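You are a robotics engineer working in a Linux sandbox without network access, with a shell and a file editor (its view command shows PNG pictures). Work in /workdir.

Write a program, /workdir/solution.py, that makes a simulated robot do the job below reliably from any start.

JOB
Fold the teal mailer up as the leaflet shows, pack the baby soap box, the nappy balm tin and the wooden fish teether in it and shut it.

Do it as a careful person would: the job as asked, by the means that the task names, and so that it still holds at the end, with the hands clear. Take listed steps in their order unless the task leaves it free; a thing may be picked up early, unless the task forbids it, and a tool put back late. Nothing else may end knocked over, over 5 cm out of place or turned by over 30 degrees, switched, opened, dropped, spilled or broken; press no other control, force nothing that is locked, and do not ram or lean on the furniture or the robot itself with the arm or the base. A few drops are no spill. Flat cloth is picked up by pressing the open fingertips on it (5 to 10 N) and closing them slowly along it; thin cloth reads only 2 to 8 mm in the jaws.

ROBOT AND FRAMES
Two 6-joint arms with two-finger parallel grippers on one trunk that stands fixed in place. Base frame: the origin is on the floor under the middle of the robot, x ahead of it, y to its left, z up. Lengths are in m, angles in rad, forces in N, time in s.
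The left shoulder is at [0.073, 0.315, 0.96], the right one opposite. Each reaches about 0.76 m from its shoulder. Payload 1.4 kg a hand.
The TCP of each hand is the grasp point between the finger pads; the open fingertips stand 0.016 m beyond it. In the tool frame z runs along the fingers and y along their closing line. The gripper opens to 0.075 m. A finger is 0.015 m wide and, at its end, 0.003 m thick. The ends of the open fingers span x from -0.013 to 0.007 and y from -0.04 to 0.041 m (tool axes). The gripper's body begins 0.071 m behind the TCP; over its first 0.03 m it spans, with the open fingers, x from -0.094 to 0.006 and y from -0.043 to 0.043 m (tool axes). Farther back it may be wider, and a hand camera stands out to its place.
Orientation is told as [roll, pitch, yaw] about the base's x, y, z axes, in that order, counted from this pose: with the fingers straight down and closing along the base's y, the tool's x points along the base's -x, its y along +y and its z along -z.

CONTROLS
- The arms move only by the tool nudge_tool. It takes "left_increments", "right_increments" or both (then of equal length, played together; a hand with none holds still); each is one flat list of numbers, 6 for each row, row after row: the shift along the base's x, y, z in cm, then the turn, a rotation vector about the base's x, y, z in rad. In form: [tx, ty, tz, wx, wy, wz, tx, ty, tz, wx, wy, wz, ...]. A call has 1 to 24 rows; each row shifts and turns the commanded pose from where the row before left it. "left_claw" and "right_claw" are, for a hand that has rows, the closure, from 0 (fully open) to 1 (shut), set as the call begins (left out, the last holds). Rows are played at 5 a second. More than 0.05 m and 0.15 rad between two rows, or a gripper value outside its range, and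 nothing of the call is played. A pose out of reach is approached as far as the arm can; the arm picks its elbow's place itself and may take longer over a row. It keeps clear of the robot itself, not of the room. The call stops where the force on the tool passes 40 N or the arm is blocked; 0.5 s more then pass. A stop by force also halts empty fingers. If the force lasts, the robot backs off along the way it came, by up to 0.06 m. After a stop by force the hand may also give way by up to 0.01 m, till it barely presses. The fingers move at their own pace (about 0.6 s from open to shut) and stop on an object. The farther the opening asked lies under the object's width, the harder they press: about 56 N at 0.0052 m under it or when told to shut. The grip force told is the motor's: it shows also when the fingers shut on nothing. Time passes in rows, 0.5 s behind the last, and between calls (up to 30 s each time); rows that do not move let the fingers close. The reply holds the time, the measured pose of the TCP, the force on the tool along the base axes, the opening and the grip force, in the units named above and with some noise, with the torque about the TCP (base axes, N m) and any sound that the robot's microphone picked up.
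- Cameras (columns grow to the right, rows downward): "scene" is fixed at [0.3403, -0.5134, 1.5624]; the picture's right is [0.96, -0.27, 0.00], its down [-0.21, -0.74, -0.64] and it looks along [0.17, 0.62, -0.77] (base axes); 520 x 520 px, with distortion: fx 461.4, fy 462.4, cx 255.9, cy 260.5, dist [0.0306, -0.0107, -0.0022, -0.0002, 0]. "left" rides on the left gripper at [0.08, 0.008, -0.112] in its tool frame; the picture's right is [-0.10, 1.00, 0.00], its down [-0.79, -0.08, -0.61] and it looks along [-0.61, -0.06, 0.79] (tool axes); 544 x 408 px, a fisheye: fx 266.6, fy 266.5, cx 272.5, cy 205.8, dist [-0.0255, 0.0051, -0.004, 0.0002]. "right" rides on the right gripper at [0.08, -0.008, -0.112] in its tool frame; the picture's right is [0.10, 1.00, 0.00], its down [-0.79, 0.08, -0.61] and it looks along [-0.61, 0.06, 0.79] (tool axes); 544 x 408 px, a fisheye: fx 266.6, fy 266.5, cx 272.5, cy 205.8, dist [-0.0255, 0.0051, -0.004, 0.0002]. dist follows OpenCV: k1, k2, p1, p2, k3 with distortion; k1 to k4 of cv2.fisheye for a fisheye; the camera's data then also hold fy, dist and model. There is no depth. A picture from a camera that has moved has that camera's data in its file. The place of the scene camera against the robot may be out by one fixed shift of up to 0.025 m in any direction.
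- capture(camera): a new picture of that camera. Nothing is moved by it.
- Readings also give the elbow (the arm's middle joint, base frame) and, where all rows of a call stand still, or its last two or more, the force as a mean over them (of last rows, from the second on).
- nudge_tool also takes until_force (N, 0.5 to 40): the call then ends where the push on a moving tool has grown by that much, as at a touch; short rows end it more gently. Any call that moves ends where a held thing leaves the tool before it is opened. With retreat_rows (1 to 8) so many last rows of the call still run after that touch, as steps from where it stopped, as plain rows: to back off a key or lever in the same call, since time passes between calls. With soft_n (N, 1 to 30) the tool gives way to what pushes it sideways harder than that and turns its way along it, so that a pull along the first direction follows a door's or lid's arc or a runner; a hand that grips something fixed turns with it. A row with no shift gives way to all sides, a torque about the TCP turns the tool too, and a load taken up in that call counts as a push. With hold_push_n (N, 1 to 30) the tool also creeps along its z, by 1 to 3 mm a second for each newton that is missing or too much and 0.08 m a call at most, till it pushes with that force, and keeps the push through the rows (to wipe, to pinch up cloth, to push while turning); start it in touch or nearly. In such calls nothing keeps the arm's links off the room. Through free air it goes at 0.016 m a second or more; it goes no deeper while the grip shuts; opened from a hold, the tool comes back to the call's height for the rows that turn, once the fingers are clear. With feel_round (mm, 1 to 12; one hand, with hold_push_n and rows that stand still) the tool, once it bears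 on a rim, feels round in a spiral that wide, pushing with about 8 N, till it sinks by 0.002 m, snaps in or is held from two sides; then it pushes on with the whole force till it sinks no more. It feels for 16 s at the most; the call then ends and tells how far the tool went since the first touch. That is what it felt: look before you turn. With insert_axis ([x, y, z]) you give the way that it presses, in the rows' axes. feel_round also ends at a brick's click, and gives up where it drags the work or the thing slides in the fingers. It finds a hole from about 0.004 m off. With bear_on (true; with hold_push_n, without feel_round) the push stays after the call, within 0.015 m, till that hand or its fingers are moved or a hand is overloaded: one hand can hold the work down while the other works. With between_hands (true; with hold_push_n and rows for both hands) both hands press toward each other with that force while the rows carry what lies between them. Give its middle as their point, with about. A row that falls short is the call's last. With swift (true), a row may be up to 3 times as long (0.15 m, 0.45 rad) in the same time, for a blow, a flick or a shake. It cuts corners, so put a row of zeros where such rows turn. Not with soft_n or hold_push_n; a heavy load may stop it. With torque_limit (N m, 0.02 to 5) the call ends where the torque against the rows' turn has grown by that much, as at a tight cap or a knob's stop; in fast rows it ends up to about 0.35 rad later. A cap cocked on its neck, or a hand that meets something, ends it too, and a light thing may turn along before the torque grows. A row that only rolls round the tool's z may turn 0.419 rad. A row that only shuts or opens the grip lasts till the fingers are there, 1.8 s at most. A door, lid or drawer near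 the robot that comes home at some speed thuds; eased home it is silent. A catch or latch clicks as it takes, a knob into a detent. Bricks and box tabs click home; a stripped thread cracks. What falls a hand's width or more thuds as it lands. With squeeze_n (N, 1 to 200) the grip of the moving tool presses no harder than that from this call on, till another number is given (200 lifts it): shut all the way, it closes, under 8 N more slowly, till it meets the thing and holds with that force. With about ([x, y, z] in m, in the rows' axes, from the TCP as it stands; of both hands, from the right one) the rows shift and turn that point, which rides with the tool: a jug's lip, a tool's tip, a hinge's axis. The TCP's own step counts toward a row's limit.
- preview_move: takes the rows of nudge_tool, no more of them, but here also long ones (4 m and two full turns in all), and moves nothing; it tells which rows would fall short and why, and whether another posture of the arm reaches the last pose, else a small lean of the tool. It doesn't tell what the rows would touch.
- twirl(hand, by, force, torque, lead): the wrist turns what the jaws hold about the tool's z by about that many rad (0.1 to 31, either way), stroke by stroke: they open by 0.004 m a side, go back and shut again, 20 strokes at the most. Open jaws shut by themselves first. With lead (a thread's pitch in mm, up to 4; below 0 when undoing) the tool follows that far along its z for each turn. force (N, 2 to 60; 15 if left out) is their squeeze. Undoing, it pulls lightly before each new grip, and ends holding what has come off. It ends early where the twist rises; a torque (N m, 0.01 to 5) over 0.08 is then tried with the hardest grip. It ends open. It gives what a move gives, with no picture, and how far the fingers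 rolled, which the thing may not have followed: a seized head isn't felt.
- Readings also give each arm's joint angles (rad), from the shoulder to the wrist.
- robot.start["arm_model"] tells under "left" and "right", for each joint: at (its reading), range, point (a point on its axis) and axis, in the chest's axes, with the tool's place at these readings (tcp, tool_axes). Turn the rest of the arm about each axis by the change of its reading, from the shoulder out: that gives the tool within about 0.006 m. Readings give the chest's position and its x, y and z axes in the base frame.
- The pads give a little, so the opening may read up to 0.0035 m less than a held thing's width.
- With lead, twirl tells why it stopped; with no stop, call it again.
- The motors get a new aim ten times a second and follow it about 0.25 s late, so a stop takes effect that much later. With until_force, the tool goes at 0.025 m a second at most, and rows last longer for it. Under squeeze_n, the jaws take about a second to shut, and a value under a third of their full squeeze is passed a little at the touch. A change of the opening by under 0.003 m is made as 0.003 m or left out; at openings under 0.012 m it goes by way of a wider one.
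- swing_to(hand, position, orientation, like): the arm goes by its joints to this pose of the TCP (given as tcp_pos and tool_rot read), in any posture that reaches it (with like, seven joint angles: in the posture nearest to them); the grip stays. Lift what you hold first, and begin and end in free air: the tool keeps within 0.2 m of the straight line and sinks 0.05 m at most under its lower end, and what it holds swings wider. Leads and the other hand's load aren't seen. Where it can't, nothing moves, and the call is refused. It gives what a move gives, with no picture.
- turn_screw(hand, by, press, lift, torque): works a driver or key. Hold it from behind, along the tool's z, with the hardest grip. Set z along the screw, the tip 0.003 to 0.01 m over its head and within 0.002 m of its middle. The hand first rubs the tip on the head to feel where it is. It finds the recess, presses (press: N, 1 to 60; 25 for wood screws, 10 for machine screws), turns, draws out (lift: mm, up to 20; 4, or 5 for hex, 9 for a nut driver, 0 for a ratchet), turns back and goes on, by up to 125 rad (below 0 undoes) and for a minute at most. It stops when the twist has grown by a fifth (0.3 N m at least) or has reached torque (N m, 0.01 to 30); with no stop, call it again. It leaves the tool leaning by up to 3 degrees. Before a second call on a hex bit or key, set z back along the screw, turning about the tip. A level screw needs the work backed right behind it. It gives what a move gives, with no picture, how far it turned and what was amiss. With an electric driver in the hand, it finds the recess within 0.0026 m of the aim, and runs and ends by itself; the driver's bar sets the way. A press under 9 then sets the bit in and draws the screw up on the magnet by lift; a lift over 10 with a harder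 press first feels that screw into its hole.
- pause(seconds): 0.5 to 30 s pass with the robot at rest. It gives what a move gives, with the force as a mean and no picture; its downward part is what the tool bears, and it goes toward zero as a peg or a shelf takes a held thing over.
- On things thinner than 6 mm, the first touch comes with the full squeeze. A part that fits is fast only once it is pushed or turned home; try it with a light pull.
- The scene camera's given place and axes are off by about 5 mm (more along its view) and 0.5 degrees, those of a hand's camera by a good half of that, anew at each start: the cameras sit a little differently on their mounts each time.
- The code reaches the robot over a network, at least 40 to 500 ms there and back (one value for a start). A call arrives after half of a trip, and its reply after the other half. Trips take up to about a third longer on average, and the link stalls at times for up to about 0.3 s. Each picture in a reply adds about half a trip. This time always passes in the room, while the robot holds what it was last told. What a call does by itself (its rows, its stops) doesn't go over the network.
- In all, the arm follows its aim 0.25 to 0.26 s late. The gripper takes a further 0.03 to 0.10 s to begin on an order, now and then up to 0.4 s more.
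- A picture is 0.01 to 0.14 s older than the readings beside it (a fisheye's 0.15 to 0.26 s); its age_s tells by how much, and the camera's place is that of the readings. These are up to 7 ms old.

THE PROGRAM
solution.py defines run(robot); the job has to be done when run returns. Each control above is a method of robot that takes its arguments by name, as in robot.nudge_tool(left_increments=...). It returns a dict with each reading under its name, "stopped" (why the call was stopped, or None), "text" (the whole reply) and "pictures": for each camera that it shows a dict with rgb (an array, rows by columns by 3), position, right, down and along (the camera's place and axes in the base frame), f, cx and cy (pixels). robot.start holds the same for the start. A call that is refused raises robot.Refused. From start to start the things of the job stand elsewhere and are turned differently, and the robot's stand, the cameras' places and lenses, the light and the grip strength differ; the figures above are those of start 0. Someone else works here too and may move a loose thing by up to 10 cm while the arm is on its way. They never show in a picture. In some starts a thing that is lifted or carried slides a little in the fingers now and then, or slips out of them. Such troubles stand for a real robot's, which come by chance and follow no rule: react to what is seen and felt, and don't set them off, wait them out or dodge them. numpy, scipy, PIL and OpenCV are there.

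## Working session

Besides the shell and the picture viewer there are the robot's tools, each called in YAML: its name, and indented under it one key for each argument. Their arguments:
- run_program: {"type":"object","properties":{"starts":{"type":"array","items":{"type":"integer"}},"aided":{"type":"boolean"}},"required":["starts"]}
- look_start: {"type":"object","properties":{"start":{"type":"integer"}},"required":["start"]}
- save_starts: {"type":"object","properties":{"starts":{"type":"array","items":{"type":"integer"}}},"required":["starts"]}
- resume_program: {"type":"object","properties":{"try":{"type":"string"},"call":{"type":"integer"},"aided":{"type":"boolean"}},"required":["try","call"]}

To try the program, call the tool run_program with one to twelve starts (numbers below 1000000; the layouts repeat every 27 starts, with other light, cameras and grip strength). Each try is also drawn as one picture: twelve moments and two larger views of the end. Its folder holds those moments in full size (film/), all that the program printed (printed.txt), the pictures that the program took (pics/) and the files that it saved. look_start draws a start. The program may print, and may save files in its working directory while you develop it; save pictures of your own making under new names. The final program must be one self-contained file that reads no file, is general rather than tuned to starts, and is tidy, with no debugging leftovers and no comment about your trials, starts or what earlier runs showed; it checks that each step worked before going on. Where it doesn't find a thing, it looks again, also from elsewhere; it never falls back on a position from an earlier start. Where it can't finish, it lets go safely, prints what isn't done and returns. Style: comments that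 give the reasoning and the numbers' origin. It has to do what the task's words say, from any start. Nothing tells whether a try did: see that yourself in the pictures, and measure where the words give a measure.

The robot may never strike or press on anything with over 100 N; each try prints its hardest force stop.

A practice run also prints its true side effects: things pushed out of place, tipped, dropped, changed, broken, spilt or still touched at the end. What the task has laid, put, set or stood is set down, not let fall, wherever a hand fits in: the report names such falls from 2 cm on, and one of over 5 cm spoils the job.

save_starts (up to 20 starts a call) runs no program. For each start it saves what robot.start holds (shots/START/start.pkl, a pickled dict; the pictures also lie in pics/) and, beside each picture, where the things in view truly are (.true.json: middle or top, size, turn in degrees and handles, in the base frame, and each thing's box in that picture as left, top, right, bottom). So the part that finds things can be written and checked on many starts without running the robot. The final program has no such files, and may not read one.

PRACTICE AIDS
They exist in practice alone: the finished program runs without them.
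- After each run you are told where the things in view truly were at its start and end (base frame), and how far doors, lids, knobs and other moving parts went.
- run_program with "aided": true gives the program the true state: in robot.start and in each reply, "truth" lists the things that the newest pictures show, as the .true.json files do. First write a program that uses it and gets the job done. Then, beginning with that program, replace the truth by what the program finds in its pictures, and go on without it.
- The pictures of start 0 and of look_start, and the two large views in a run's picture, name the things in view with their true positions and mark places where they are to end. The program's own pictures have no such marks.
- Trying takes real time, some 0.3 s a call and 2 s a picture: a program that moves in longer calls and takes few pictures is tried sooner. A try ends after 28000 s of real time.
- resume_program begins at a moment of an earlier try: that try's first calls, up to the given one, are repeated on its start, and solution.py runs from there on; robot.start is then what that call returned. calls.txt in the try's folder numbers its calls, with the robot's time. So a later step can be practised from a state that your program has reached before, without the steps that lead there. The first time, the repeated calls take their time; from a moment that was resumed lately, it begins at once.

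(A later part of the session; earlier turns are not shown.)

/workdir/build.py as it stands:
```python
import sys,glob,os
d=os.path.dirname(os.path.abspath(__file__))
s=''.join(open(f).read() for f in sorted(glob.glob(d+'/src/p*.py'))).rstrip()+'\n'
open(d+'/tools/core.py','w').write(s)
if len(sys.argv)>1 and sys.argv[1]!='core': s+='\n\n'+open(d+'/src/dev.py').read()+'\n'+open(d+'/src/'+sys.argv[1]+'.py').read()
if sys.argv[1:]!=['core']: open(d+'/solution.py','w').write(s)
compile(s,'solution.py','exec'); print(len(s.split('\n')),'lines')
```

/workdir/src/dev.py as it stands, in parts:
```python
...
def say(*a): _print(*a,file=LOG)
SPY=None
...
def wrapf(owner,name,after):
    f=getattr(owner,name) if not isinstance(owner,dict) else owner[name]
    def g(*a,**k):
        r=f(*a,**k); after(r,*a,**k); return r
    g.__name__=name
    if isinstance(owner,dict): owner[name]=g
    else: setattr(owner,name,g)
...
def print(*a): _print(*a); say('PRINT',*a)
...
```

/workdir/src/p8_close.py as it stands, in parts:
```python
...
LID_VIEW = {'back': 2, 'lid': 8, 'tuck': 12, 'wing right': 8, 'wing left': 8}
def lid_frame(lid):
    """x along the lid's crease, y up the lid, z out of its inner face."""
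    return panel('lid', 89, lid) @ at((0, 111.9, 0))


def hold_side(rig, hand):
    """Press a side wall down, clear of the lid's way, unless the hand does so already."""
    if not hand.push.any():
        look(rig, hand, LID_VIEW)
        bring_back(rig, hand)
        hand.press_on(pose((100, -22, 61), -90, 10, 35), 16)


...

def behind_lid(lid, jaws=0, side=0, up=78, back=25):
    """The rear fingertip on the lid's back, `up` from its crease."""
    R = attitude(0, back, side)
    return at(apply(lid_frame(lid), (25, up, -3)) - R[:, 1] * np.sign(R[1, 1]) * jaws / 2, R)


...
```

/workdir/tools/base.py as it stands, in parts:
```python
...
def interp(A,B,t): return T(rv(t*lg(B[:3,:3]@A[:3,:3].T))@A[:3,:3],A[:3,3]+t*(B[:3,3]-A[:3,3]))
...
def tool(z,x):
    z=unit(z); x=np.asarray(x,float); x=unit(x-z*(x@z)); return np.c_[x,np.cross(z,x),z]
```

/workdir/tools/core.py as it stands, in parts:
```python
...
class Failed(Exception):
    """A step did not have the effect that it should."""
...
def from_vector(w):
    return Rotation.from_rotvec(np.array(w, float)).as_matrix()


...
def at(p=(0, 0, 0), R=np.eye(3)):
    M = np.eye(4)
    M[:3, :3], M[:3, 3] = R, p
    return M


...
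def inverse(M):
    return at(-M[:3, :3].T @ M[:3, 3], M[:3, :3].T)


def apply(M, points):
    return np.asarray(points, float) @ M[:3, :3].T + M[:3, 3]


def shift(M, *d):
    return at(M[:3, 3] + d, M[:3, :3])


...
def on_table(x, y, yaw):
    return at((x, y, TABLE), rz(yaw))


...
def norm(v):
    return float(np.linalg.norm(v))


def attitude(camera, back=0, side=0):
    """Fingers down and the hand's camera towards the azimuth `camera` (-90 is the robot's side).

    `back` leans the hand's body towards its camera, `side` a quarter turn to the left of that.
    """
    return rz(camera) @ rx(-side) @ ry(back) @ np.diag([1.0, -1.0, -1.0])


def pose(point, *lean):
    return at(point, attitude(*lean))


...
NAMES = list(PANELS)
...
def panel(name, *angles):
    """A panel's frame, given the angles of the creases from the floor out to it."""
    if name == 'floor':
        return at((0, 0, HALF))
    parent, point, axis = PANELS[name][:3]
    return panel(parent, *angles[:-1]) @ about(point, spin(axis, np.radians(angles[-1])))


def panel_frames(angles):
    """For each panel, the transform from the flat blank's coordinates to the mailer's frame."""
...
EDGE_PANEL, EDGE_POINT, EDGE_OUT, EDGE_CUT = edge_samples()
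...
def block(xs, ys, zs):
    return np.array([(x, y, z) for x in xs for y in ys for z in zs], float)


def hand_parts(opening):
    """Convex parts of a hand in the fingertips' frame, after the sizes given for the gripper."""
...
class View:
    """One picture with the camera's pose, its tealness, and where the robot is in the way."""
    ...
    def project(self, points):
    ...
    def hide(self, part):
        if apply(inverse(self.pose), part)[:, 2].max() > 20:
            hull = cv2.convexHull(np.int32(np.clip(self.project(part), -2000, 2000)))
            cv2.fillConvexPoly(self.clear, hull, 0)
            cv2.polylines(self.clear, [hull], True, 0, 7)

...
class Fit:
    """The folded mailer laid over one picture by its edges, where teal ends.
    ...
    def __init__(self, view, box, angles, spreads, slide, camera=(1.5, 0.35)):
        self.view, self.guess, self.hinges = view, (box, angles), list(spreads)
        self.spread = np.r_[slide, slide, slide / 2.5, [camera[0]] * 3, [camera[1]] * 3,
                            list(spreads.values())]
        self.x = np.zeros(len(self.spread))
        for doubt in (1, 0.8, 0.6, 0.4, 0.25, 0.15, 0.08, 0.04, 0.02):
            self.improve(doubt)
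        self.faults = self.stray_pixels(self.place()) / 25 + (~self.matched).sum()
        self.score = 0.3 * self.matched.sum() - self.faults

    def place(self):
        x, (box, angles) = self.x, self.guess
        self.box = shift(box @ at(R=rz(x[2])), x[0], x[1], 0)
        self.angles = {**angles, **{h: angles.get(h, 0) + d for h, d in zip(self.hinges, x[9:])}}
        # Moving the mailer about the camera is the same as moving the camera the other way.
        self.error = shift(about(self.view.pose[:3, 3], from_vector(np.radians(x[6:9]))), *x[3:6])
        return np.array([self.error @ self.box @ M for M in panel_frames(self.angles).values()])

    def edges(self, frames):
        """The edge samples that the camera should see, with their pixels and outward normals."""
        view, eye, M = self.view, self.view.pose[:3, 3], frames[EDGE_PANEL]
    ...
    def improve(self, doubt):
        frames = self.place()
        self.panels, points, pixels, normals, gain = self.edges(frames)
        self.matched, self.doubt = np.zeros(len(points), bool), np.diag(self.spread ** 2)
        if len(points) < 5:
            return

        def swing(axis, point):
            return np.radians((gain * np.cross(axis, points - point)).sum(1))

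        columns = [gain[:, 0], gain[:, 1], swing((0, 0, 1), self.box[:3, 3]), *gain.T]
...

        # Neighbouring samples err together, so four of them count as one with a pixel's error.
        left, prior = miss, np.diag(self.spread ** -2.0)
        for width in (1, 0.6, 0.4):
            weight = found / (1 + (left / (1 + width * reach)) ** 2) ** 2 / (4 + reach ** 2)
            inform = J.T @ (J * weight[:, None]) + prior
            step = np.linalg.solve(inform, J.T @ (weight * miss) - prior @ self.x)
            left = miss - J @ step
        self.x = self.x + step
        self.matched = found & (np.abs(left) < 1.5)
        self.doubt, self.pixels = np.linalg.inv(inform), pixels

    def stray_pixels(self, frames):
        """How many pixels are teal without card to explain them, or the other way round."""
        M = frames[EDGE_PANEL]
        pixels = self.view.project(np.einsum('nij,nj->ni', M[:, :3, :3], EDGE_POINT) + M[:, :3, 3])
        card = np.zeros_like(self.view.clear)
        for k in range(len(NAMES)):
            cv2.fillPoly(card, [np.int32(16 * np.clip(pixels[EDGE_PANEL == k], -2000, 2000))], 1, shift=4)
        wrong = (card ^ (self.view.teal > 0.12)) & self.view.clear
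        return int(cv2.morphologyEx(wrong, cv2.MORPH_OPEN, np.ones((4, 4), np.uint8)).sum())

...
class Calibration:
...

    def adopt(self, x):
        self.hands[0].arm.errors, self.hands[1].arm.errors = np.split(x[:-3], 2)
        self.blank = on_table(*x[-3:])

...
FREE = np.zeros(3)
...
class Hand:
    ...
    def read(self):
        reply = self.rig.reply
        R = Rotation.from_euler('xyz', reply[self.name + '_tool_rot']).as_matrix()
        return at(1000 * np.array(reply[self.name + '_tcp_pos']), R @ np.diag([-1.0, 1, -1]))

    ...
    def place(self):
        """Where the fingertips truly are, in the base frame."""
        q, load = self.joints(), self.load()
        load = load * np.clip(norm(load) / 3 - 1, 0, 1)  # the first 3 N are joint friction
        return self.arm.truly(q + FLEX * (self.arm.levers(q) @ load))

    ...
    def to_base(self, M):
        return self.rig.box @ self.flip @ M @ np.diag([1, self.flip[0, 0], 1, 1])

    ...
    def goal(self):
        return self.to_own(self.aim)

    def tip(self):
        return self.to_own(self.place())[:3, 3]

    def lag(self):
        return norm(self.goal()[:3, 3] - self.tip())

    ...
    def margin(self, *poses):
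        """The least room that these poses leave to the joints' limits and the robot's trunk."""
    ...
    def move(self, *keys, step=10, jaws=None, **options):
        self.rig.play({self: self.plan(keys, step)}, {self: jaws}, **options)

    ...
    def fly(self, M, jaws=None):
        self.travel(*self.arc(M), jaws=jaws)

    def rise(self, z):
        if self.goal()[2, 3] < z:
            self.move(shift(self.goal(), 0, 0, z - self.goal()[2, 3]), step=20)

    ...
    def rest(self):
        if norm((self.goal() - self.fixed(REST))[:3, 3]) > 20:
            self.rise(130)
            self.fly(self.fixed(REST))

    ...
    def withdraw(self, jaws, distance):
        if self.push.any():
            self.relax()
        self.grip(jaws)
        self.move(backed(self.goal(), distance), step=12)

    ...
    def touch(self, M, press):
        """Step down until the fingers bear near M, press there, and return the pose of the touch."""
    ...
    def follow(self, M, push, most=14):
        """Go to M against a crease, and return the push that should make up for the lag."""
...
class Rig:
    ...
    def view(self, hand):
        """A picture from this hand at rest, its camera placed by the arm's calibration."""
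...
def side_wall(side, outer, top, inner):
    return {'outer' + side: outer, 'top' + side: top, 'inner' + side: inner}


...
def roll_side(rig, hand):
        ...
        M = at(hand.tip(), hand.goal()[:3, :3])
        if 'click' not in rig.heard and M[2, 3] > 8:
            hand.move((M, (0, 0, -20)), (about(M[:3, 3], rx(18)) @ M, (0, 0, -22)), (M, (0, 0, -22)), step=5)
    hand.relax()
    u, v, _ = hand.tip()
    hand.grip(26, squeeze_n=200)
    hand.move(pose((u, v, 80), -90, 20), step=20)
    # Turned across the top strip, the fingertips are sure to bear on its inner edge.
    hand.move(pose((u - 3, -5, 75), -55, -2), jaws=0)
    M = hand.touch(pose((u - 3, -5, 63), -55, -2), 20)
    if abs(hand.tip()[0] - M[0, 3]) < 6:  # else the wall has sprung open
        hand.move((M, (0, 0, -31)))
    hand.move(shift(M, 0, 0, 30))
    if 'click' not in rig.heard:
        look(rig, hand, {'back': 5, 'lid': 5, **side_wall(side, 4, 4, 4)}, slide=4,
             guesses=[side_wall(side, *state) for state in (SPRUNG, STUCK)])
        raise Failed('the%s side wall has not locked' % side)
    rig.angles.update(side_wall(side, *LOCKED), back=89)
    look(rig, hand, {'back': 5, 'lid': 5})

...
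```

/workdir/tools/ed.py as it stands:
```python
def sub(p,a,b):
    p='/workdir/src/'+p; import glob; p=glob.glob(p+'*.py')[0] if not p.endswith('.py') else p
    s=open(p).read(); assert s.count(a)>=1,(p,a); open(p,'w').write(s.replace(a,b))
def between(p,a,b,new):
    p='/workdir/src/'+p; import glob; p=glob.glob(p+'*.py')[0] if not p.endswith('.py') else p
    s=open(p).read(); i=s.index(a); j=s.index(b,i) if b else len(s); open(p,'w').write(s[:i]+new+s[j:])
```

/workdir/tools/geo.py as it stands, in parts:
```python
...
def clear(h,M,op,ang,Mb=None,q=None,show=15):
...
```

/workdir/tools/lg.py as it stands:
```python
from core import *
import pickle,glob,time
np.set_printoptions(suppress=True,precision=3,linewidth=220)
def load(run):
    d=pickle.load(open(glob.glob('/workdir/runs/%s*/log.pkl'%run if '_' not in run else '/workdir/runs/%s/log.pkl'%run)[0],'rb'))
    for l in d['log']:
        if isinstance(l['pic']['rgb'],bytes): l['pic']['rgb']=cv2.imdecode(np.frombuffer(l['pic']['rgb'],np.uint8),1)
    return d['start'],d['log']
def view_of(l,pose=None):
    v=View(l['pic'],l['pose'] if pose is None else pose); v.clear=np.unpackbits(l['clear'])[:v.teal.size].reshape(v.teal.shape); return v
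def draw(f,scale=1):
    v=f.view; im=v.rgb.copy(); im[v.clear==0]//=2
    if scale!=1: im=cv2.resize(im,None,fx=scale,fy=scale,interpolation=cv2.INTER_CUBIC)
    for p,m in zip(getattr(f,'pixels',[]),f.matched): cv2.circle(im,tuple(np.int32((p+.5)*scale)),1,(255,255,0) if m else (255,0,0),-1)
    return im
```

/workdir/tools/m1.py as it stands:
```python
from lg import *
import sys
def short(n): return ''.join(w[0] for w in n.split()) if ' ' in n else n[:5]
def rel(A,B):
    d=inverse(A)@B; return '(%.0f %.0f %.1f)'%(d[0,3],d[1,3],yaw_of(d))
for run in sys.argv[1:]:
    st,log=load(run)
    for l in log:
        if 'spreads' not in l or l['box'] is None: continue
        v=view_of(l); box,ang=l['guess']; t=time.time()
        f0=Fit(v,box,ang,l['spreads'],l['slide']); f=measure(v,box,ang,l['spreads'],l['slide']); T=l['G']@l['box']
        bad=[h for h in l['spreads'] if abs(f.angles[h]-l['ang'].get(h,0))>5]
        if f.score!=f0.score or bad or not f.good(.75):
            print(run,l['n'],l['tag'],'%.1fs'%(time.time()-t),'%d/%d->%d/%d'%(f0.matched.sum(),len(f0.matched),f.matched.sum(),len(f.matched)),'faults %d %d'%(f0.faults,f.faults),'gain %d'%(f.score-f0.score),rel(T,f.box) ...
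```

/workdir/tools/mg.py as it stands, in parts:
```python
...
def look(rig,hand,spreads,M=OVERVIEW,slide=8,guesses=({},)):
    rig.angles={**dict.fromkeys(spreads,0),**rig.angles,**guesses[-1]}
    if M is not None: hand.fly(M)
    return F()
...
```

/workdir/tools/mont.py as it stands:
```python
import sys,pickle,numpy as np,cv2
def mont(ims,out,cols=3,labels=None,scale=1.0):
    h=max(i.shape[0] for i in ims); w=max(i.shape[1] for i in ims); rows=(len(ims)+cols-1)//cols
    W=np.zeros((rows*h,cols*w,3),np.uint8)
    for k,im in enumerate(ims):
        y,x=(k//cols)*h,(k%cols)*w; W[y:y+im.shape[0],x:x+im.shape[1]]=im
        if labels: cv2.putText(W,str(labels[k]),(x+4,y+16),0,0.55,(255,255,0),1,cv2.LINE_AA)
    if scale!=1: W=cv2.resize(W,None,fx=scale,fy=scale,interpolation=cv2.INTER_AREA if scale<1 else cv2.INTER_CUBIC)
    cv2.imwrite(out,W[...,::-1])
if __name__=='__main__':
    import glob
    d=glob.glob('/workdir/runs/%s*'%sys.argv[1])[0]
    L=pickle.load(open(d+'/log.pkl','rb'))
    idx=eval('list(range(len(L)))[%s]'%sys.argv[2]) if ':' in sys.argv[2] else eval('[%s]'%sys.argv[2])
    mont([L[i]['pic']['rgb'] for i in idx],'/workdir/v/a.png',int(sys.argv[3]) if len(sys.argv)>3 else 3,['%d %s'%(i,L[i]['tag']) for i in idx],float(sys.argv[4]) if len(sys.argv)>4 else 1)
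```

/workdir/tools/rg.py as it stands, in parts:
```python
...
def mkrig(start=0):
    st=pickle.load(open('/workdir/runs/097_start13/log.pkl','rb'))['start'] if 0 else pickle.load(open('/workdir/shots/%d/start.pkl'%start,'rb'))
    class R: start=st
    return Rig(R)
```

```bash
cd /workdir/tools; cat ed.py; python3 - <<'E'
from ed import *
sub('p8',"pose((100, -22, 61), -90, 10, 35), 16)","pose((102.5, -22, 61), -90, 10, 35), 20)")
between('p8',"def behind_lid(","\0",'') if 0 else None
s=open('../src/p8_close.py').read()
i=s.index('def behind_lid(')
s=s[:i]+'''NEAR_HOLDER = -30  # where the lid is worked; farther off, the mailer swings round the holding hand
SIDE_VIEW = pose((180, 0, 75), 0, 28)  # shows the lid's far edge against the table
# With the flap inside, it slides down the front wall, which gives its angle for each of the lid's.
TUCKED = [{'lid': lid, 'tuck': tuck} for lid, tuck in ((62, 102), (70, 100), (77, 98), (83, 95), (89, 90))]


def behind_lid(lid, jaws=0, side=0, up=75, back=28):
    """The rear fingertip on the lid's back, `up` from its crease."""
    R = attitude(0, back, side)
    rear = apply(lid_frame(lid), (NEAR_HOLDER, up, -3))
    return at(rear - R[:, 1] * np.sign(R[1, 1]) * jaws / 2, R)


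def astride(lid, tuck, out, tilt, jaws):
    """The front fingertip on the flap's back, `out` from its crease, the other beyond the corner."""
    R = attitude(0, 28, -tilt)
    front = apply(panel('tuck', 89, lid, tuck), (NEAR_HOLDER, 216.6 + out, -2))
    return at(front + R[:, 1] * np.sign(R[1, 1]) * jaws / 2, R)


def lower_lid(rig, hand):
    """Push the lid nearly shut once, so that it comes to rest half way."""
    def by_corner(lid):
        return behind_lid(lid, up=92, back=np.interp(lid, [0, 50], [40, 25]))

    behind = by_corner(rig.angles['lid'] - 11)
    hand.fly(shift(behind, 185, 0, 40), jaws=0)
    hand.move(shift(behind, 125, 0, 10), behind, step=15)
    push = FREE
    for lid in (5, 20, 35, 50, 65, 80):
        if lid > rig.angles['lid']:
            push = hand.follow(by_corner(lid), push, most=8)
    hand.move(*map(by_corner, (60, 40, 20)))
    hand.rise(185)
    rig.angles.update({'lid': 42, 'tuck': 67})
    look(rig, hand, LID_VIEW)
    if rig.angles['lid'] < 28:
        raise Failed('the lid has not come down')


def tuck_in(rig, hand):
    """Squeeze the flap in under the lid, and lower it behind the front wall."""
    ready = astride(rig.angles['lid'] + rig.angles['back'] - 89, rig.angles['tuck'], 44, 0, 75)
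    hand.fly(shift(ready, 0, 0, 45), jaws=75)
    hand.move(ready)
    # One finger folds the flap until the corner is a sharp wedge; a blunt one would slip away
    # downwards from a squeeze. The pushes are what the crease takes at each angle.
    for tuck, tilt, jaws, push in ((85, 3, 70, 1.5), (102, 8, 62, 2), (116, 14, 54, 3), (126, 20, 44, 3)):
        inward = panel('tuck', 89, 45, tuck)[:3, 2]
        hand.move((astride(45, tuck, 37, tilt, jaws), push * inward), jaws=jaws, step=6)
    hand.move((astride(46, 130, 37, 24, 35), (0, 2, 0)), jaws=35, step=6)
    hand.move((astride(47, 132, 37, 27, 28), (0, 1, 0)), jaws=28, step=6)
    look(rig, hand, LID_VIEW, None, guesses=[{'lid': 48, 'tuck': 130}, {'lid': 58, 'tuck': 120}])
    rig.angles.update({'lid': 42, 'tuck': 70})  # if it were let go here
    hand.move(*[(astride(lid, 130, 37, lid - 22, 28), (0, 0, -2)) for lid in (54, 60, 67)], step=6)
    if hand.lag() > 20:
        raise Failed('the tuck flap has not gone in')
    for key in ((68, 120, 35, 38, 35), (69, 108, 33, 28, 44)):
        hand.move((astride(*key), (0, -0.5, -2)), jaws=key[-1], step=6)
    hand.move((behind_lid(71, 52, -15), (0, 0, -2)), jaws=52, step=6)
    hand.move((behind_lid(74, 60), (0, 0, -2)), jaws=60, step=6)


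def see_lid(rig, hand):
    """Tell the lid's states apart as wholes, since few of its edges show when it is nearly shut."""
    look(rig, hand, {}, SIDE_VIEW, guesses=[{}, {'lid': 42, 'tuck': 70}] + TUCKED)


def shut_lid(rig):
    """Bring the lid down, get the flap in and press the lid home, from wherever it stands."""
    hand = rig.right
    if not rig.left.push.any():
        see_lid(rig, hand)
    if rig.angles['lid'] < 55:
        hand.rise(185)
        hold_side(rig, rig.left)
        if rig.angles['lid'] < 28:
            lower_lid(rig, hand)
        tuck_in(rig, hand)
        rig.left.withdraw(0, 60)
        rig.left.rest()
    else:
        hand.rise(130)
        hand.fly(shift(behind_lid(rig.angles['lid'], 60), 0, 0, 30), jaws=60)
    for lid, press in ((80, 3), (90, 3), (90, 12)):
        hand.move((behind_lid(lid, 60), (0, 0, -press)), step=6)
        if hand.lag() > 16:
            raise Failed('the lid does not go down')
    hand.move(shift(hand.goal(), 0, 0, 50))
    see_lid(rig, hand)
    if rig.angles['lid'] < 86:
        raise Failed('the lid has not stayed shut')
    hand.rest()


'''
open('../src/p8_close.py','w').write(s)
sub('p6',"""    hand.move(pose((u - 3, -5, 75), -55, -2), jaws=0)
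    M = hand.touch(pose((u - 3, -5, 63), -55, -2), 20)
    if abs(hand.tip()[0] - M[0, 3]) < 6:  # else the wall has sprung open
""","""    hand.move(pose((u - 1, -5, 75), -55, -2), jaws=0)
    M = hand.touch(pose((u - 1, -5, 63), -55, -2), 20)
    if M[2, 3] > 57 and abs(hand.tip()[0] - M[0, 3]) < 6:  # else the wall has sprung open
""")
E
cd ..; python3 build.py core; cd tools; python3 mg.py 0.12 shut_lid fold_tuck; cd ..; python3 build.py x_all
```

```text
def sub(p,a,b):
    p='/workdir/src/'+p; import glob; p=glob.glob(p+'*.py')[0] if not p.endswith('.py') else p
    s=open(p).read(); assert s.count(a)>=1,(p,a); open(p,'w').write(s.replace(a,b))
def between(p,a,b,new):
    p='/workdir/src/'+p; import glob; p=glob.glob(p+'*.py')[0] if not p.endswith('.py') else p
    s=open(p).read(); i=s.index(a); j=s.index(b,i) if b else len(s); open(p,'w').write(s[:i]+new+s[j:])
1945 lines
('pinch_tuck', 1714, 'r') -0.01 -0.01 j3 [ 57. 114. 218.]
('pinch_tuck', 1715, 'r') 0.01 0.01 j3 [ 51. 116. 207.]
2091 lines
```

resume_program:
  try: "111_start15"
  call: 759
  aided: true

```text
start 15: the program ran to its end; ended at 1314 s after 175 calls; force stops 1, the hardest at 49 N; side effects: none; picture: runs/116_start15/film.png
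truly, at the start (base frame, m): teal mailer middle [0.398, 0.097, 0.741], turned -104.0 degrees; baby soap box middle [0.689, 0.457, 0.749], turned 110.0 degrees; teal mailer inside top [0.402, 0.096, 0.743], turned -104.0 degrees; nappy balm tin middle [0.53, 0.39, 0.749], turned -118.0 degrees; wooden fish teether middle [0.469, -0.148, 0.749], turned 128.0 degrees; teal mailer right front ear middle [0.29, -0.005, 0.741], turned to -0.0 degrees (shut 90.0, open 0.0); teal mailer right outer wall middle [0.367, -0.032, 0.741], turned to 0.0 degrees (shut 90.0, open 0.0); teal mailer right wall top middle [0.359, -0.064, 0.741], turned to 0.0 degrees (shut 90.0, open 0.0); teal mailer right inner wall middle [0.352, -0.095, 0.741], turned to 0.0 degrees (shut 90.0, open 0.0); teal mailer front wall middle [0.318, 0.116, 0.741], turned to -0.0 degrees (shut 90.0, open 0.0); teal mailer right back ear middle [0.448, -0.043, 0.741], turned to 0.0 degrees (shut 90.0, open 0.0); teal mailer back wall middle [0.479, 0.077, 0.741], turned to -0.0 degrees (shut 90.0, open 0.0); teal mailer right lid wing middle [0.532, -0.052, 0.741], turned to 0.0 degrees (shut 90.0, open 0.0); teal mailer left front ear middle [0.348, 0.236, 0.741], turned to -0.0 degrees (shut 90.0, open 0.0); teal mailer left outer wall middle [0.429, 0.225, 0.741], turned to -0.0 degrees (shut 90.0, open 0.0); teal mailer lid middle [0.558, 0.058, 0.741], turned to -0.0 degrees (shut 90.0, open 0.0)
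truly, at the end (base frame, m): teal mailer right wall top middle [0.405, -0.104, 0.799], turned to 93.2 degrees (shut 90.0, open 0.0); teal mailer right outer wall middle [0.405, -0.108, 0.771], turned to 89.5 degrees (shut 90.0, open 0.0); teal mailer right inner wall middle [0.404, -0.1, 0.771], turned to 86.1 degrees (shut 90.0, open 0.0); teal mailer lid middle [0.401, -0.004, 0.797], turned to 91.3 degrees (shut 90.0, open 0.0); teal mailer tuck flap middle [0.349, -0.006, 0.769], turned to 88.3 degrees (shut 90.0, open 0.0); teal mailer front wall middle [0.346, -0.006, 0.77], turned to 89.2 degrees (shut 90.0, open 0.0); teal mailer back wall middle [0.454, -0.002, 0.771], turned to 91.3 degrees (shut 90.0, open 0.0); teal mailer left lid wing middle [0.397, 0.088, 0.776], turned to 89.0 degrees (shut 90.0, open 0.0); teal mailer left wall top middle [0.396, 0.096, 0.8], turned to 81.6 degrees (shut 90.0, open 0.0); teal mailer left inner wall middle [0.396, 0.092, 0.772], turned to 97.6 degrees (shut 90.0, open 0.0); teal mailer left outer wall middle [0.396, 0.099, 0.771], turned to 89.6 degrees (shut 90.0, open 0.0)
truly, parts that move: teal mailer right front ear turns from 90 (shut) to 0 (open) degrees: -0 at the start, -0 to 172 on the way, 89.5 at the end; teal mailer right outer wall turns from 90 (shut) to 0 (open) degrees: 0 at the start, 0 to 90.5 on the way, 89.5 at the end; teal mailer right wall top turns from 90 (shut) to 0 (open) degrees: 0 at the start, 0 to 98.3 on the way, 93.2 at the end; teal mailer right inner wall turns from 90 (shut) to 0 (open) degrees: 0 at the start, 0 to 111.1 on the way, 86.1 at the end; teal mailer front wall turns from 90 (shut) to 0 (open) degrees: -0 at the start, -0 to 116.1 on the way, 89.2 at the end; teal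 mailer right back ear turns from 90 (shut) to 0 (open) degrees: 0 at the start, -78.8 to 167.8 on the way, 89.4 at the end; teal mailer back wall turns from 90 (shut) to 0 (open) degrees: -0 at the start, -0 to 161.6 on the way, 91.3 at the end; teal mailer right lid wing turns from 90 (shut) to 0 (open) degrees: 0 at the start, -14.1 to 165 on the way, 88.9 at the end
shut_lid: the lid has not stayed shut; trying again
shut_lid: a move was stopped (stopped in row 12 (right hand): the force on the tool passed its limit at 49 N (the readings are from after the stop); the commanded pose is now the measured one); trying again
FAILED in shut_lid 931 Failed('the lid has not stayed shut')
```

```bash
cd /workdir; cat > c.sh <<'E'
#!/bin/bash
# c.sh run_start [n]: closing trace
sed -n '/==== fold_tuck/,$p' runs/$1/log.txt | grep -v "^ *File\|Traceback\|^    [a-z~^]\|let_go\|relax\|lower_lid:\|fold_tuck:\|pinch_tuck:" | sed 's/  */ /g; s/?//g; s/ w[lr]=8[4-9]//g; s/lag //; s/stopped in row.*left the tool.*/slip/' | cut -c1-150 | head -${2:-50}
E
chmod +x c.sh; ./c.sh 116_start15
```

```text
==== fold_tuck at call 759, t=1108, real 0
#762 look hold_side left 264/303 err (2 2 0.4) moved (-2 0 -0.1) back 90/91 lid -11/-13 tuck 21/22 wr 84/85 wl 84/84 | off: il 90/97 tl 90/81 
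#769 touch left [ 99.9 -21.7 63.8] F [ 2. 0. 22.]
#776 look fold_tuck right 235/277 err (-1 3 0.2) moved (-2 2 -0.0) back 89/91 lid -13/-14 tuck 67/66 wr 85/85 wl 85/84 | off: il 90/97 tl 90/81 
==== shut_lid at call 778, t=1142, real 34
 #780 shut_lid:1852 r [163 -52 184] [-2 1 1] F [ 1 -4 -1] op 30.0 lid=-14 tuck=66 box(1 -3 -0.2)
#803 look lower_lid right 290/349 err (-1 4 0.3) moved (1 1 0.0) back 92/91 lid 37/41 tuck 69/65 wr 87/87 wl 86/88 | off: il 90/97 tl 90/81 
 #806 tuck_in:1821 r [-27 -15 176] [-3 0 0] F [ 2 -2 -1] op 74.7 lid=41 tuck=65 box(1 -4 -0.3)
 #808 tuck_in:1822 r [-29 -15 131] [-1 0 -1] F [0 2 1] op 74.7 lid=42 tuck=65 box(1 -5 -0.1)
 #810 tuck_in:1827 r [-28 -18 113] [-2 5 2] F [-1 1 1] op 69.9 lid=49 tuck=81 box(1 -4 -0.3)
 #812 tuck_in:1827 r [-27 -16 106] [-3 7 3] F [-1 0 1] op 62.2 lid=52 tuck=97 box(1 -4 -0.3)
 #814 tuck_in:1827 r [-27 -12 104] [-3 6 3] F [-2 -1 1] op 54.4 lid=53 tuck=114 box(1 -4 -0.3)
 #816 tuck_in:1827 r [-27 -12 102] [-3 6 4] F [-2 -2 1] op 44.8 lid=56 tuck=125 box(1 -4 -0.1)
 #818 tuck_in:1828 r [-28 -14 100] [-2 6 4] F [-2 -1 3] op 34.8 lid=57 tuck=128 box(1 -3 0.6)
 #820 tuck_in:1829 r [-28 -16 97] [-2 4 4] F [-2 -1 1] op 28.1 lid=58 tuck=133 box(1 -2 0.8)
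#822 look tuck_in right 101/108 err (-1 6 -0.4) moved (-1 3 0.6) back 91/88 lid 56/57 tuck 120/133 wr 87/88 wl 85/89 | off: il 90/97 tl 90/81 
 #825 tuck_in:1832 r [-28 -27 70] [-2 5 5] F [ 2 -4 5] op 28.5 lid=77 tuck=133 box(1 -6 0.4)
 #827 tuck_in:1836 r [-28 -28 72] [-2 3 4] F [ 0 -3 2] op 33.3 lid=74 tuck=127 box(1 -6 0.4)
 #829 tuck_in:1836 r [-28 -30 72] [-2 3 4] F [ 1 -2 3] op 45.5 lid=71 tuck=115 box(1 -6 0.4)
 #831 tuck_in:1837 r [-29 -34 82] [-1 -5 -1] F [ 2 -1 2] op 52.2 lid=63 tuck=104 box(1 -6 0.4)
 #833 tuck_in:1838 r [-29 -39 85] [-1 -6 -1] F [ 2 -3 3] op 59.9 lid=66 tuck=104 box(1 -6 0.4)
 #837 shut_lid:1857 l [ 97 -27 63] [1 0 1] F [ 2 -1 1] op 0.0 lid=66 tuck=104 box(1 -6 0.4)
 #839 shut_lid:1857 l [132 -36 110] [ 0 -1 2] F [ 0 0 -2] op 0.0 lid=66 tuck=104 box(1 -6 0.4)
 #841 shut_lid:1858 l [133 -36 127] [ 0 -1 3] F [-1 0 -1] op 0.0 lid=66 tuck=104 box(1 -6 0.4)
 #843 shut_lid:1858 l [332 -41 198] [1 1 2] F [0 2 0] op 0.0 lid=66 tuck=104 box(1 -6 0.4)
 #845 shut_lid:1863 r [-30 -43 77] [ 0 -5 -1] F [0 0 4] op 59.9 lid=74 tuck=101 box(1 -6 0.4)
 #847 shut_lid:1863 r [-30 -44 66] [ 0 -6 -2] F [1 0 5] op 59.9 lid=85 tuck=94 box(1 -6 0.4)
 #849 shut_lid:1863 r [-27 -47 60] [-3 -3 4] F [1 0 8] op 59.9 lid=91 tuck=88 box(2 -7 0.2)
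 #851 shut_lid:1866 r [-30 -48 111] [ 0 -1 3] F [-1 1 -1] op 59.9 lid=91 tuck=88 box(3 -7 0.6)
#854 look see_lid right 108/130 err (-2 0 -0.0) moved (1 -7 0.5) | off: lid 62/91 il 90/97 tl 90/81 tuck 102/88 
PRINT shut_lid: the lid has not stayed shut; trying again
#876 look see_lid right 165/209 err (-6 1 -0.1) moved (-4 1 -0.1) | off: lid 42/91 il 90/97 tl 90/81 tuck 70/88 
 #879 shut_lid:1852 r [185 -1 182] [-1 1 3] F [ 0 0 -2] op 75.1 lid=91 tuck=88 box(6 -1 0.1)
#882 look hold_side left 336/386 err (2 1 0.1) moved (8 -0 0.2) back 93/91 lid 104/91 tuck 75/88 wr 87/89 wl 85/89 | off: il 90/97 tl 90/81 
#889 touch left [100.3 -22.2 63.2] F [ 2. 1. 21.]
 ! 890 stopped in row 12 (right hand): the force on the tool passed its limit at 49 N (the readings are from after the stop); the commanded pose is no
 #891 tuck_in:1821 r [13 6 62] [0 0 0] F [1 1 5] op 74.7 lid=91 tuck=88 box(-2 -1 -0.1)
PRINT shut_lid: a move was stopped (stopped in row 12 (right hand): the force on the tool passed its limit at 49 N (the readings are from after the st
#914 look see_lid right 222/290 err (-1 1 -0.5) moved (-3 0 -0.6) | off: lid 104/91 il 90/97 tl 90/81 tuck 74/88 
 #917 shut_lid:1860 r [181 0 130] [2 2 0] F [-1 1 -2] op 75.1 lid=91 tuck=88 box(1 -1 0.5)
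 #919 shut_lid:1861 r [-32 -52 78] [ 2 4 -3] F [ 2 -1 1] op 59.9 lid=91 tuck=88 box(1 -1 0.5)
 #921 shut_lid:1863 r [-29 -52 75] [-1 4 2] F [ 0 -1 0] op 59.9 lid=91 tuck=88 box(1 -1 0.5)
 #923 shut_lid:1863 r [-28 -55 62] [-2 5 2] F [-1 0 0] op 59.9 lid=91 tuck=88 box(1 -1 0.5)
 #925 shut_lid:1863 r [-29 -53 63] [-1 3 1] F [-1 1 13] op 59.9 lid=91 tuck=88 box(1 -1 0.5)
 #927 shut_lid:1866 r [-32 -49 112] [2 0 2] F [ 1 0 -3] op 59.9 lid=91 tuck=88 box(1 -1 0.5)
#930 look see_lid right 175/229 err (-3 5 0.1) moved (-2 4 0.6) | off: lid 83/91 il 90/97 tl 90/81 tuck 95/88 
<run_path>.Failed: the lid has not stayed shut

PRINT FAILED in shut_lid 931 Failed('the lid has not stayed shut')
```

```bash
cd /workdir/tools; python3 - <<'E'
from lg import *
from mont import mont
st,log=load('116_start15')
ims=[]
for l in log:
    if l['n'] in(854,876) and l['cam']!='scene':
        v=view_of(l); box,ang=l['guess']
        for g in [{'lid':42,'tuck':70}]+TUCKED:
            f=Fit(v,box,{**ang,**g},{},8)
            print(l['n'],g,round(f.score),round(f.faults),f.matched.sum(),len(f.matched),f.x)
            if g['lid'] in (89,62): ims.append(draw(f,1.5))
mont(ims,'../v/a.png',2,['']*4,1)
E
```

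```text
854 {'lid': 42, 'tuck': 70} -116 148 108 131 [-7.004 -1.406  0.501 -0.246 -0.049  0.159  0.03   0.     0.079]
854 {'lid': 62, 'tuck': 102} -115 147 108 130 [-7.004 -1.406  0.501 -0.246 -0.049  0.159  0.03  -0.     0.079]
854 {'lid': 70, 'tuck': 100} -115 147 108 130 [-7.004 -1.406  0.501 -0.246 -0.049  0.159  0.03  -0.     0.079]
854 {'lid': 77, 'tuck': 98} -115 147 108 130 [-7.004 -1.406  0.501 -0.246 -0.049  0.159  0.03  -0.     0.079]
854 {'lid': 83, 'tuck': 95} -157 194 122 192 [-5.024  5.506 -0.067 -0.177  0.194 -1.682 -0.607 -0.086  0.049]
854 {'lid': 89, 'tuck': 90} -130 174 147 197 [-6.645  0.229  0.268 -0.234  0.008 -0.232 -0.135 -0.039  0.071]
876 {'lid': 42, 'tuck': 70} -110 160 165 209 [ 0.58   4.056 -0.1    0.02   0.143 -0.857 -0.352 -0.083 -0.009]
876 {'lid': 62, 'tuck': 102} -123 164 134 170 [-0.318  1.18   0.442 -0.011  0.041 -0.222 -0.052  0.009  0.008]
876 {'lid': 70, 'tuck': 100} -140 180 134 185 [-0.362  1.093  0.431 -0.013  0.038 -0.19  -0.046  0.005  0.008]
876 {'lid': 77, 'tuck': 98} -156 196 133 202 [-0.378  1.044  0.448 -0.013  0.037 -0.176 -0.041  0.007  0.009]
876 {'lid': 83, 'tuck': 95} -163 217 180 277 [ 1.93   7.44  -0.167  0.068  0.262 -1.96  -0.615 -0.054 -0.025]
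876 {'lid': 89, 'tuck': 90} -123 189 217 289 [-0.162  1.898  0.157 -0.006  0.067 -0.252 -0.15  -0.036  0.003]
```

View /workdir/v/a.png

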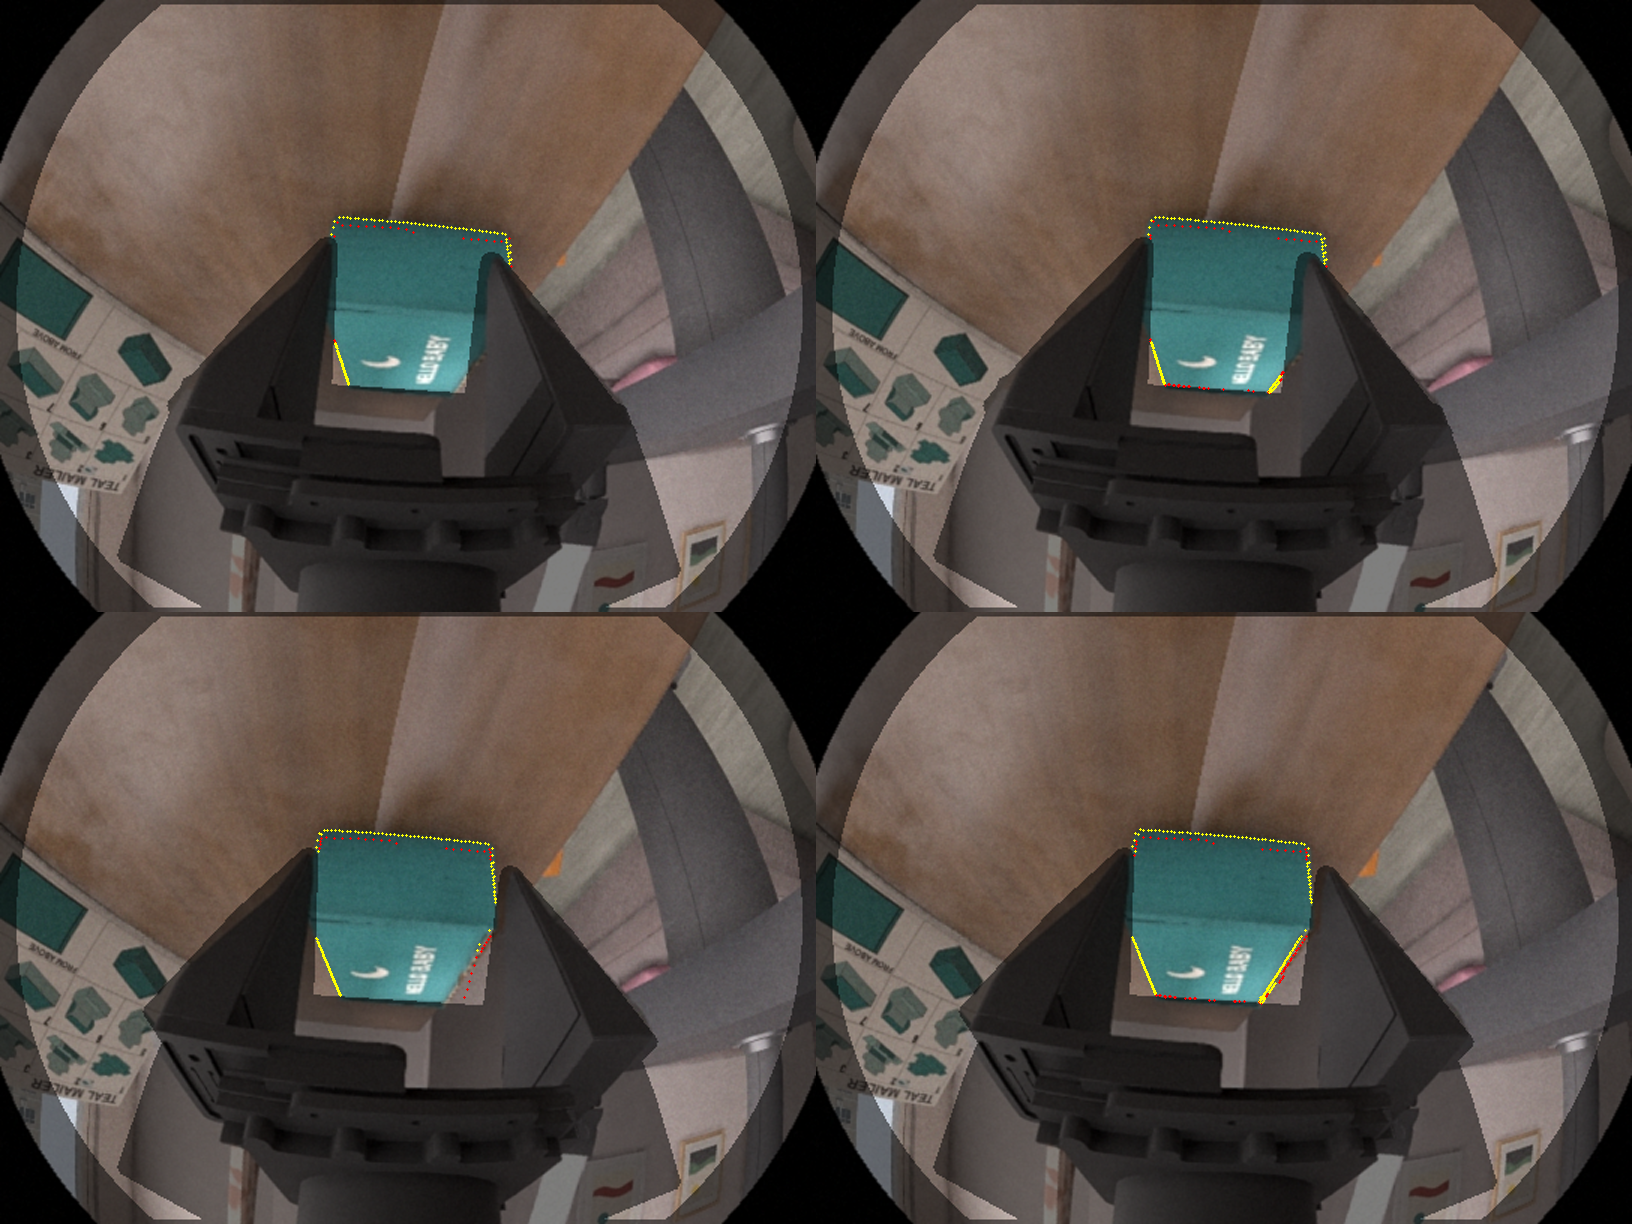

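```bash
cd /workdir/tools; cat rg.py; cat > sv.py <<'E'
from lg import *
from rg import *
st,log=load('116_start15'); l=[l for l in log if l['n']==854 and l['cam']!='scene'][0]
rig=mkrig(); h=rig.right; mount=l['mount']
ang={'front':90,'back':90,**side_wall(' left',90,90,90),**side_wall(' right',90,90,90),'wing left':89,'wing right':89}
for s in(' left',' right'): ang['front ear'+s]=ang['back ear'+s]=90
def mask(v,a):
    fr=np.array([rig.box@M for M in panel_frames(a).values()])[EDGE_PANEL]
    card=np.zeros_like(v.clear)
    for off in(-1.4,1.4):
        px=v.project(np.einsum('nij,nj->ni',fr[:,:3,:3],EDGE_POINT+(0,0,off))+fr[:,:3,3])
        for k in range(len(NAMES)): cv2.fillPoly(card,[np.int32(16*np.clip(px[EDGE_PANEL==k],-2000,2000))],1,shift=4)
    return card
rng=np.random.default_rng(0); res=[]
base=View(l['pic'],l['pose']); cl=base.clear.copy()
for i in range(30000):
    p=np.round(rng.uniform((-100,-150,15),(230,150,150))/10)*10; lean=np.round(rng.uniform((-100,-10,-40),(60,45,55))/5)*5
    M=pose(p,*lean); pts=np.vstack([apply(M,x) for x in hand_parts(0)]+[apply(M,block((-20,98),(-22,22),(-108,-150)))])
    if pts[:,2].min()<15: continue
    d=np.maximum(np.abs(pts-(0,0,40))-(105,56,45),0)
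    if np.linalg.norm(d,axis=1).min()<22: continue
    ok=1
    for b in((400,20,-84),(440,-20,-96),(440,20,-84),(400,-20,-96),(420,0,-90)):
        rig.box=on_table(*b)
        if h.margin(M)<.15: ok=0;break
    if not ok: continue
    B=h.to_base(M); base.pose=B@mount; base.clear=cl.copy()
    for part in hand_parts(0): base.hide(apply(B,part))
    a=cv2.dilate(mask(base,{**ang,'lid':90,'tuck':89}),np.ones((5,5),np.uint8)); b=mask(base,{**ang,'lid':84,'tuck':94})
    res.append((int((b&~a&base.clear).sum()),round((a&base.clear).sum()/(a.sum()+1),2),p,lean,apply(inverse(rig.box),base.pose[:3,3]).round()))
print(len(res))
for r in sorted(res,key=lambda r:-r[0])[:14]: print(*r)
print()
for r in sorted([r for r in res if r[1]>.85],key=lambda r:-r[0])[:14]: print(*r)
E
time python3 sv.py
```

```text
from core import *
import pickle
np.set_printoptions(suppress=True,precision=2,linewidth=220)
def mkrig(start=0):
    st=pickle.load(open('/workdir/runs/097_start13/log.pkl','rb'))['start'] if 0 else pickle.load(open('/workdir/shots/%d/start.pkl'%start,'rb'))
    class R: start=st
    return Rig(R)
7321
2021 0.94 [130. -20.  30.] [-80.  40.  50.] [ 196. -153.   55.]
1671 0.95 [150.  30.  50.] [-95.  45.  50.] [ 169. -118.   67.]
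1555 0.85 [130. -20.  30.] [-65.  40.  40.] [ 223. -133.   62.]
1395 0.79 [-80.   0. 130.] [ 35.  45. -25.] [ 44.  77. 165.]
1291 0.93 [-80. -40. 110.] [30. 40. -0.] [ 39.  38. 158.]
1243 0.8 [-80.  20. 120.] [ 20.  45. -20.] [ 59.  65. 156.]
1226 0.86 [150.  60.  20.] [-80.  40.  40.] [211. -74.  52.]
1221 0.87 [-40.  70. 110.] [ 30.  30. -30.] [ 89. 110. 176.]
1206 0.97 [  0.  70. 120.] [ 30.  45. -35.] [133. 131. 153.]
1200 0.99 [ 60. 100.  60.] [ 0. 40. -5.] [202. 103. 108.]
1185 0.87 [-20. 120. 100.] [ 15.  45. -20.] [122. 153. 136.]
1168 0.92 [-20.  90.  90.] [ 40.  25. -25.] [ 94. 149. 169.]
1138 0.92 [-60. 100. 120.] [ 35.  40. -35.] [ 69. 164. 164.]
1106 0.99 [  0.  80. 110.] [ 35.  35. -25.] [123. 144. 168.]

2021 0.94 [130. -20.  30.] [-80.  40.  50.] [ 196. -153.   55.]
1671 0.95 [150.  30.  50.] [-95.  45.  50.] [ 169. -118.   67.]
1291 0.93 [-80. -40. 110.] [30. 40. -0.] [ 39.  38. 158.]
1226 0.86 [150.  60.  20.] [-80.  40.  40.] [211. -74.  52.]
1221 0.87 [-40.  70. 110.] [ 30.  30. -30.] [ 89. 110. 176.]
1206 0.97 [  0.  70. 120.] [ 30.  45. -35.] [133. 131. 153.]
1200 0.99 [ 60. 100.  60.] [ 0. 40. -5.] [202. 103. 108.]
1185 0.87 [-20. 120. 100.] [ 15.  45. -20.] [122. 153. 136.]
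1168 0.92 [-20.  90.  90.] [ 40.  25. -25.] [ 94. 149. 169.]
1138 0.92 [-60. 100. 120.] [ 35.  40. -35.] [ 69. 164. 164.]
1106 0.99 [  0.  80. 110.] [ 35.  35. -25.] [123. 144. 168.]
1088 0.88 [  0.  60. 130.] [ 15.  45. -15.] [141.  96. 166.]
1083 0.92 [ 10. 100.  90.] [  5.  35. -15.] [148. 104. 150.]
1035 1.0 [180.  40.  20.] [-70.  40.  35.] [260. -82.  55.]
real	0m31.951s
user	0m31.603s
sys	0m0.108s
```

```bash
cd /workdir/tools; python3 - <<'E'
from ed import *
between('p8',"SIDE_VIEW =","\n\ndef behind_lid",'''FROM_BEHIND = pose((60, 100, 75), 0, 38)  # shows the lid's front edge against the table
# The lid at rest, and with its flap inside, which then slides down the front wall.
LID_STATES = [{'lid': lid, 'tuck': tuck} for lid, tuck in
              ((42, 70), (62, 102), (70, 100), (77, 98), (83, 95), (89, 90))]
''')
between('p8',"def see_lid(","    if rig.angles['lid'] < 55:",'''def see_lid(rig, hand):
    """Few of the lid's edges show when it is nearly shut, so its state is told by the outline."""
    hand.rise(165)
    hand.fly(shift(FROM_BEHIND, 0, 0, 90), jaws=0)
    fit = look(rig, hand, {}, FROM_BEHIND, guesses=LID_STATES)
    rig.angles.update(min(LID_STATES, key=lambda state: fit.stray_pixels({**fit.angles, **state})))
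    hand.rise(185)


def shut_lid(rig):
    """Bring the lid down, get the flap in and press the lid home, from wherever it stands."""
    hand = rig.right
    if rig.angles['lid'] >= 28:
        see_lid(rig, hand)
''')
sub('p8',"""        hand.rise(185)
        hold_side(rig, rig.left)""","""        hold_side(rig, rig.left)""")
sub('p8',"""        hand.rise(130)
        hand.fly(shift(behind_lid(rig""","""        hand.fly(shift(behind_lid(rig""")
sub('p8',"""    hand.move(shift(hand.goal(), 0, 0, 50))
    see_lid""","""    see_lid""")
sub('p8',"""    ready = astride(rig.angles['lid'] + rig.angles['back'] - 89, rig.angles['tuck'], 44, 0, 75)
""","""    lid = min(55, rig.angles['lid'] + rig.angles['back'] - 89)
    ready = astride(lid, rig.angles['tuck'], 44, 0, 75)
""")
sub('p8',"behind_lid(71, 52, -15)","behind_lid(75, 52, -15)")
sub('p8',"behind_lid(74, 60), (0, 0, -2)","behind_lid(79, 60), (0, 0, -2)")
sub('p8',"((80, 3), (90, 3), (90, 12))","((82, 3), (90, 3), (90, 12))")
sub('p3_',"""        self.faults = self.stray_pixels(self.place()) / 25 + (~self.matched).sum()""","""        self.place()
        self.faults = self.stray_pixels(self.angles) / 25 + (~self.matched).sum()""")
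sub('p3_',"""self.view.pose[:3, 3], from_vector(np.radians(x[6:9]))), *x[3:6])
        return np.array([self.error @ self.box @ M for M in panel_frames(self.angles).values()])
""","""self.view.pose[:3, 3], from_vector(np.radians(x[6:9]))), *x[3:6])

    def frames(self, angles):
        return np.array([self.error @ self.box @ M for M in panel_frames(angles).values()])
""")
sub('p3_',"""        frames = self.place()
""","""        frames = self.frames(self.angles)
""")
sub('p3_',"""        self.x = np.zeros(len(self.spread))
""","""        self.adopt(np.zeros(len(self.spread)))
""")
sub('p3_',"""        self.place()
        self.faults""","""        self.faults""")
sub('p3_',"""    def place(self):
        x, (box, angles) = self.x, self.guess
""","""    def adopt(self, x):
        self.x, (box, angles) = x, self.guess
""")
sub('p3_',"        self.x = self.x + step\n","        self.adopt(self.x + step)\n")
sub('p3_',"def stray_pixels(self, frames):","def stray_pixels(self, angles):")
sub('p3_','''the other way round."""
        M = frames[EDGE_PANEL]''','''the other way round."""
        M = self.frames(angles)[EDGE_PANEL]''')
E
cd ..; python3 build.py core; cd tools; python3 m1.py 116_start15 | cut -c1-150; cd ..; cat >> src/dev.py <<'E'
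def _seen(r,rig,hand): say('#%d see_lid'%SPY.n,rig.angles['lid'],'true %.0f'%SPY.ang.get('lid',0))
wrapf(globals(),'see_lid',_seen)
E
python3 build.py x_all
```

```text
1950 lines
116_start15 822 tuck_in 6.6s 42/69->93/107 faults 765 270 gain 510 (-0 6 -0.4) lid 41>104/57[12, 39, 30, 33] tuck 68>68/132[10, 31, 0, 0] wl 85>-23/88
116_start15 882 hold_side 5.1s 276/366->336/386 faults 186 67 gain 136 (2 1 0.1) lid 35>104/91[43, 109, 68, 68] tuck 63>74/88[21, 61, 32, 32]
116_start15 930 see_lid 0.2s 159/219->159/219 faults 160 160 gain 0 (-1 1 -0.3) 
2098 lines
```

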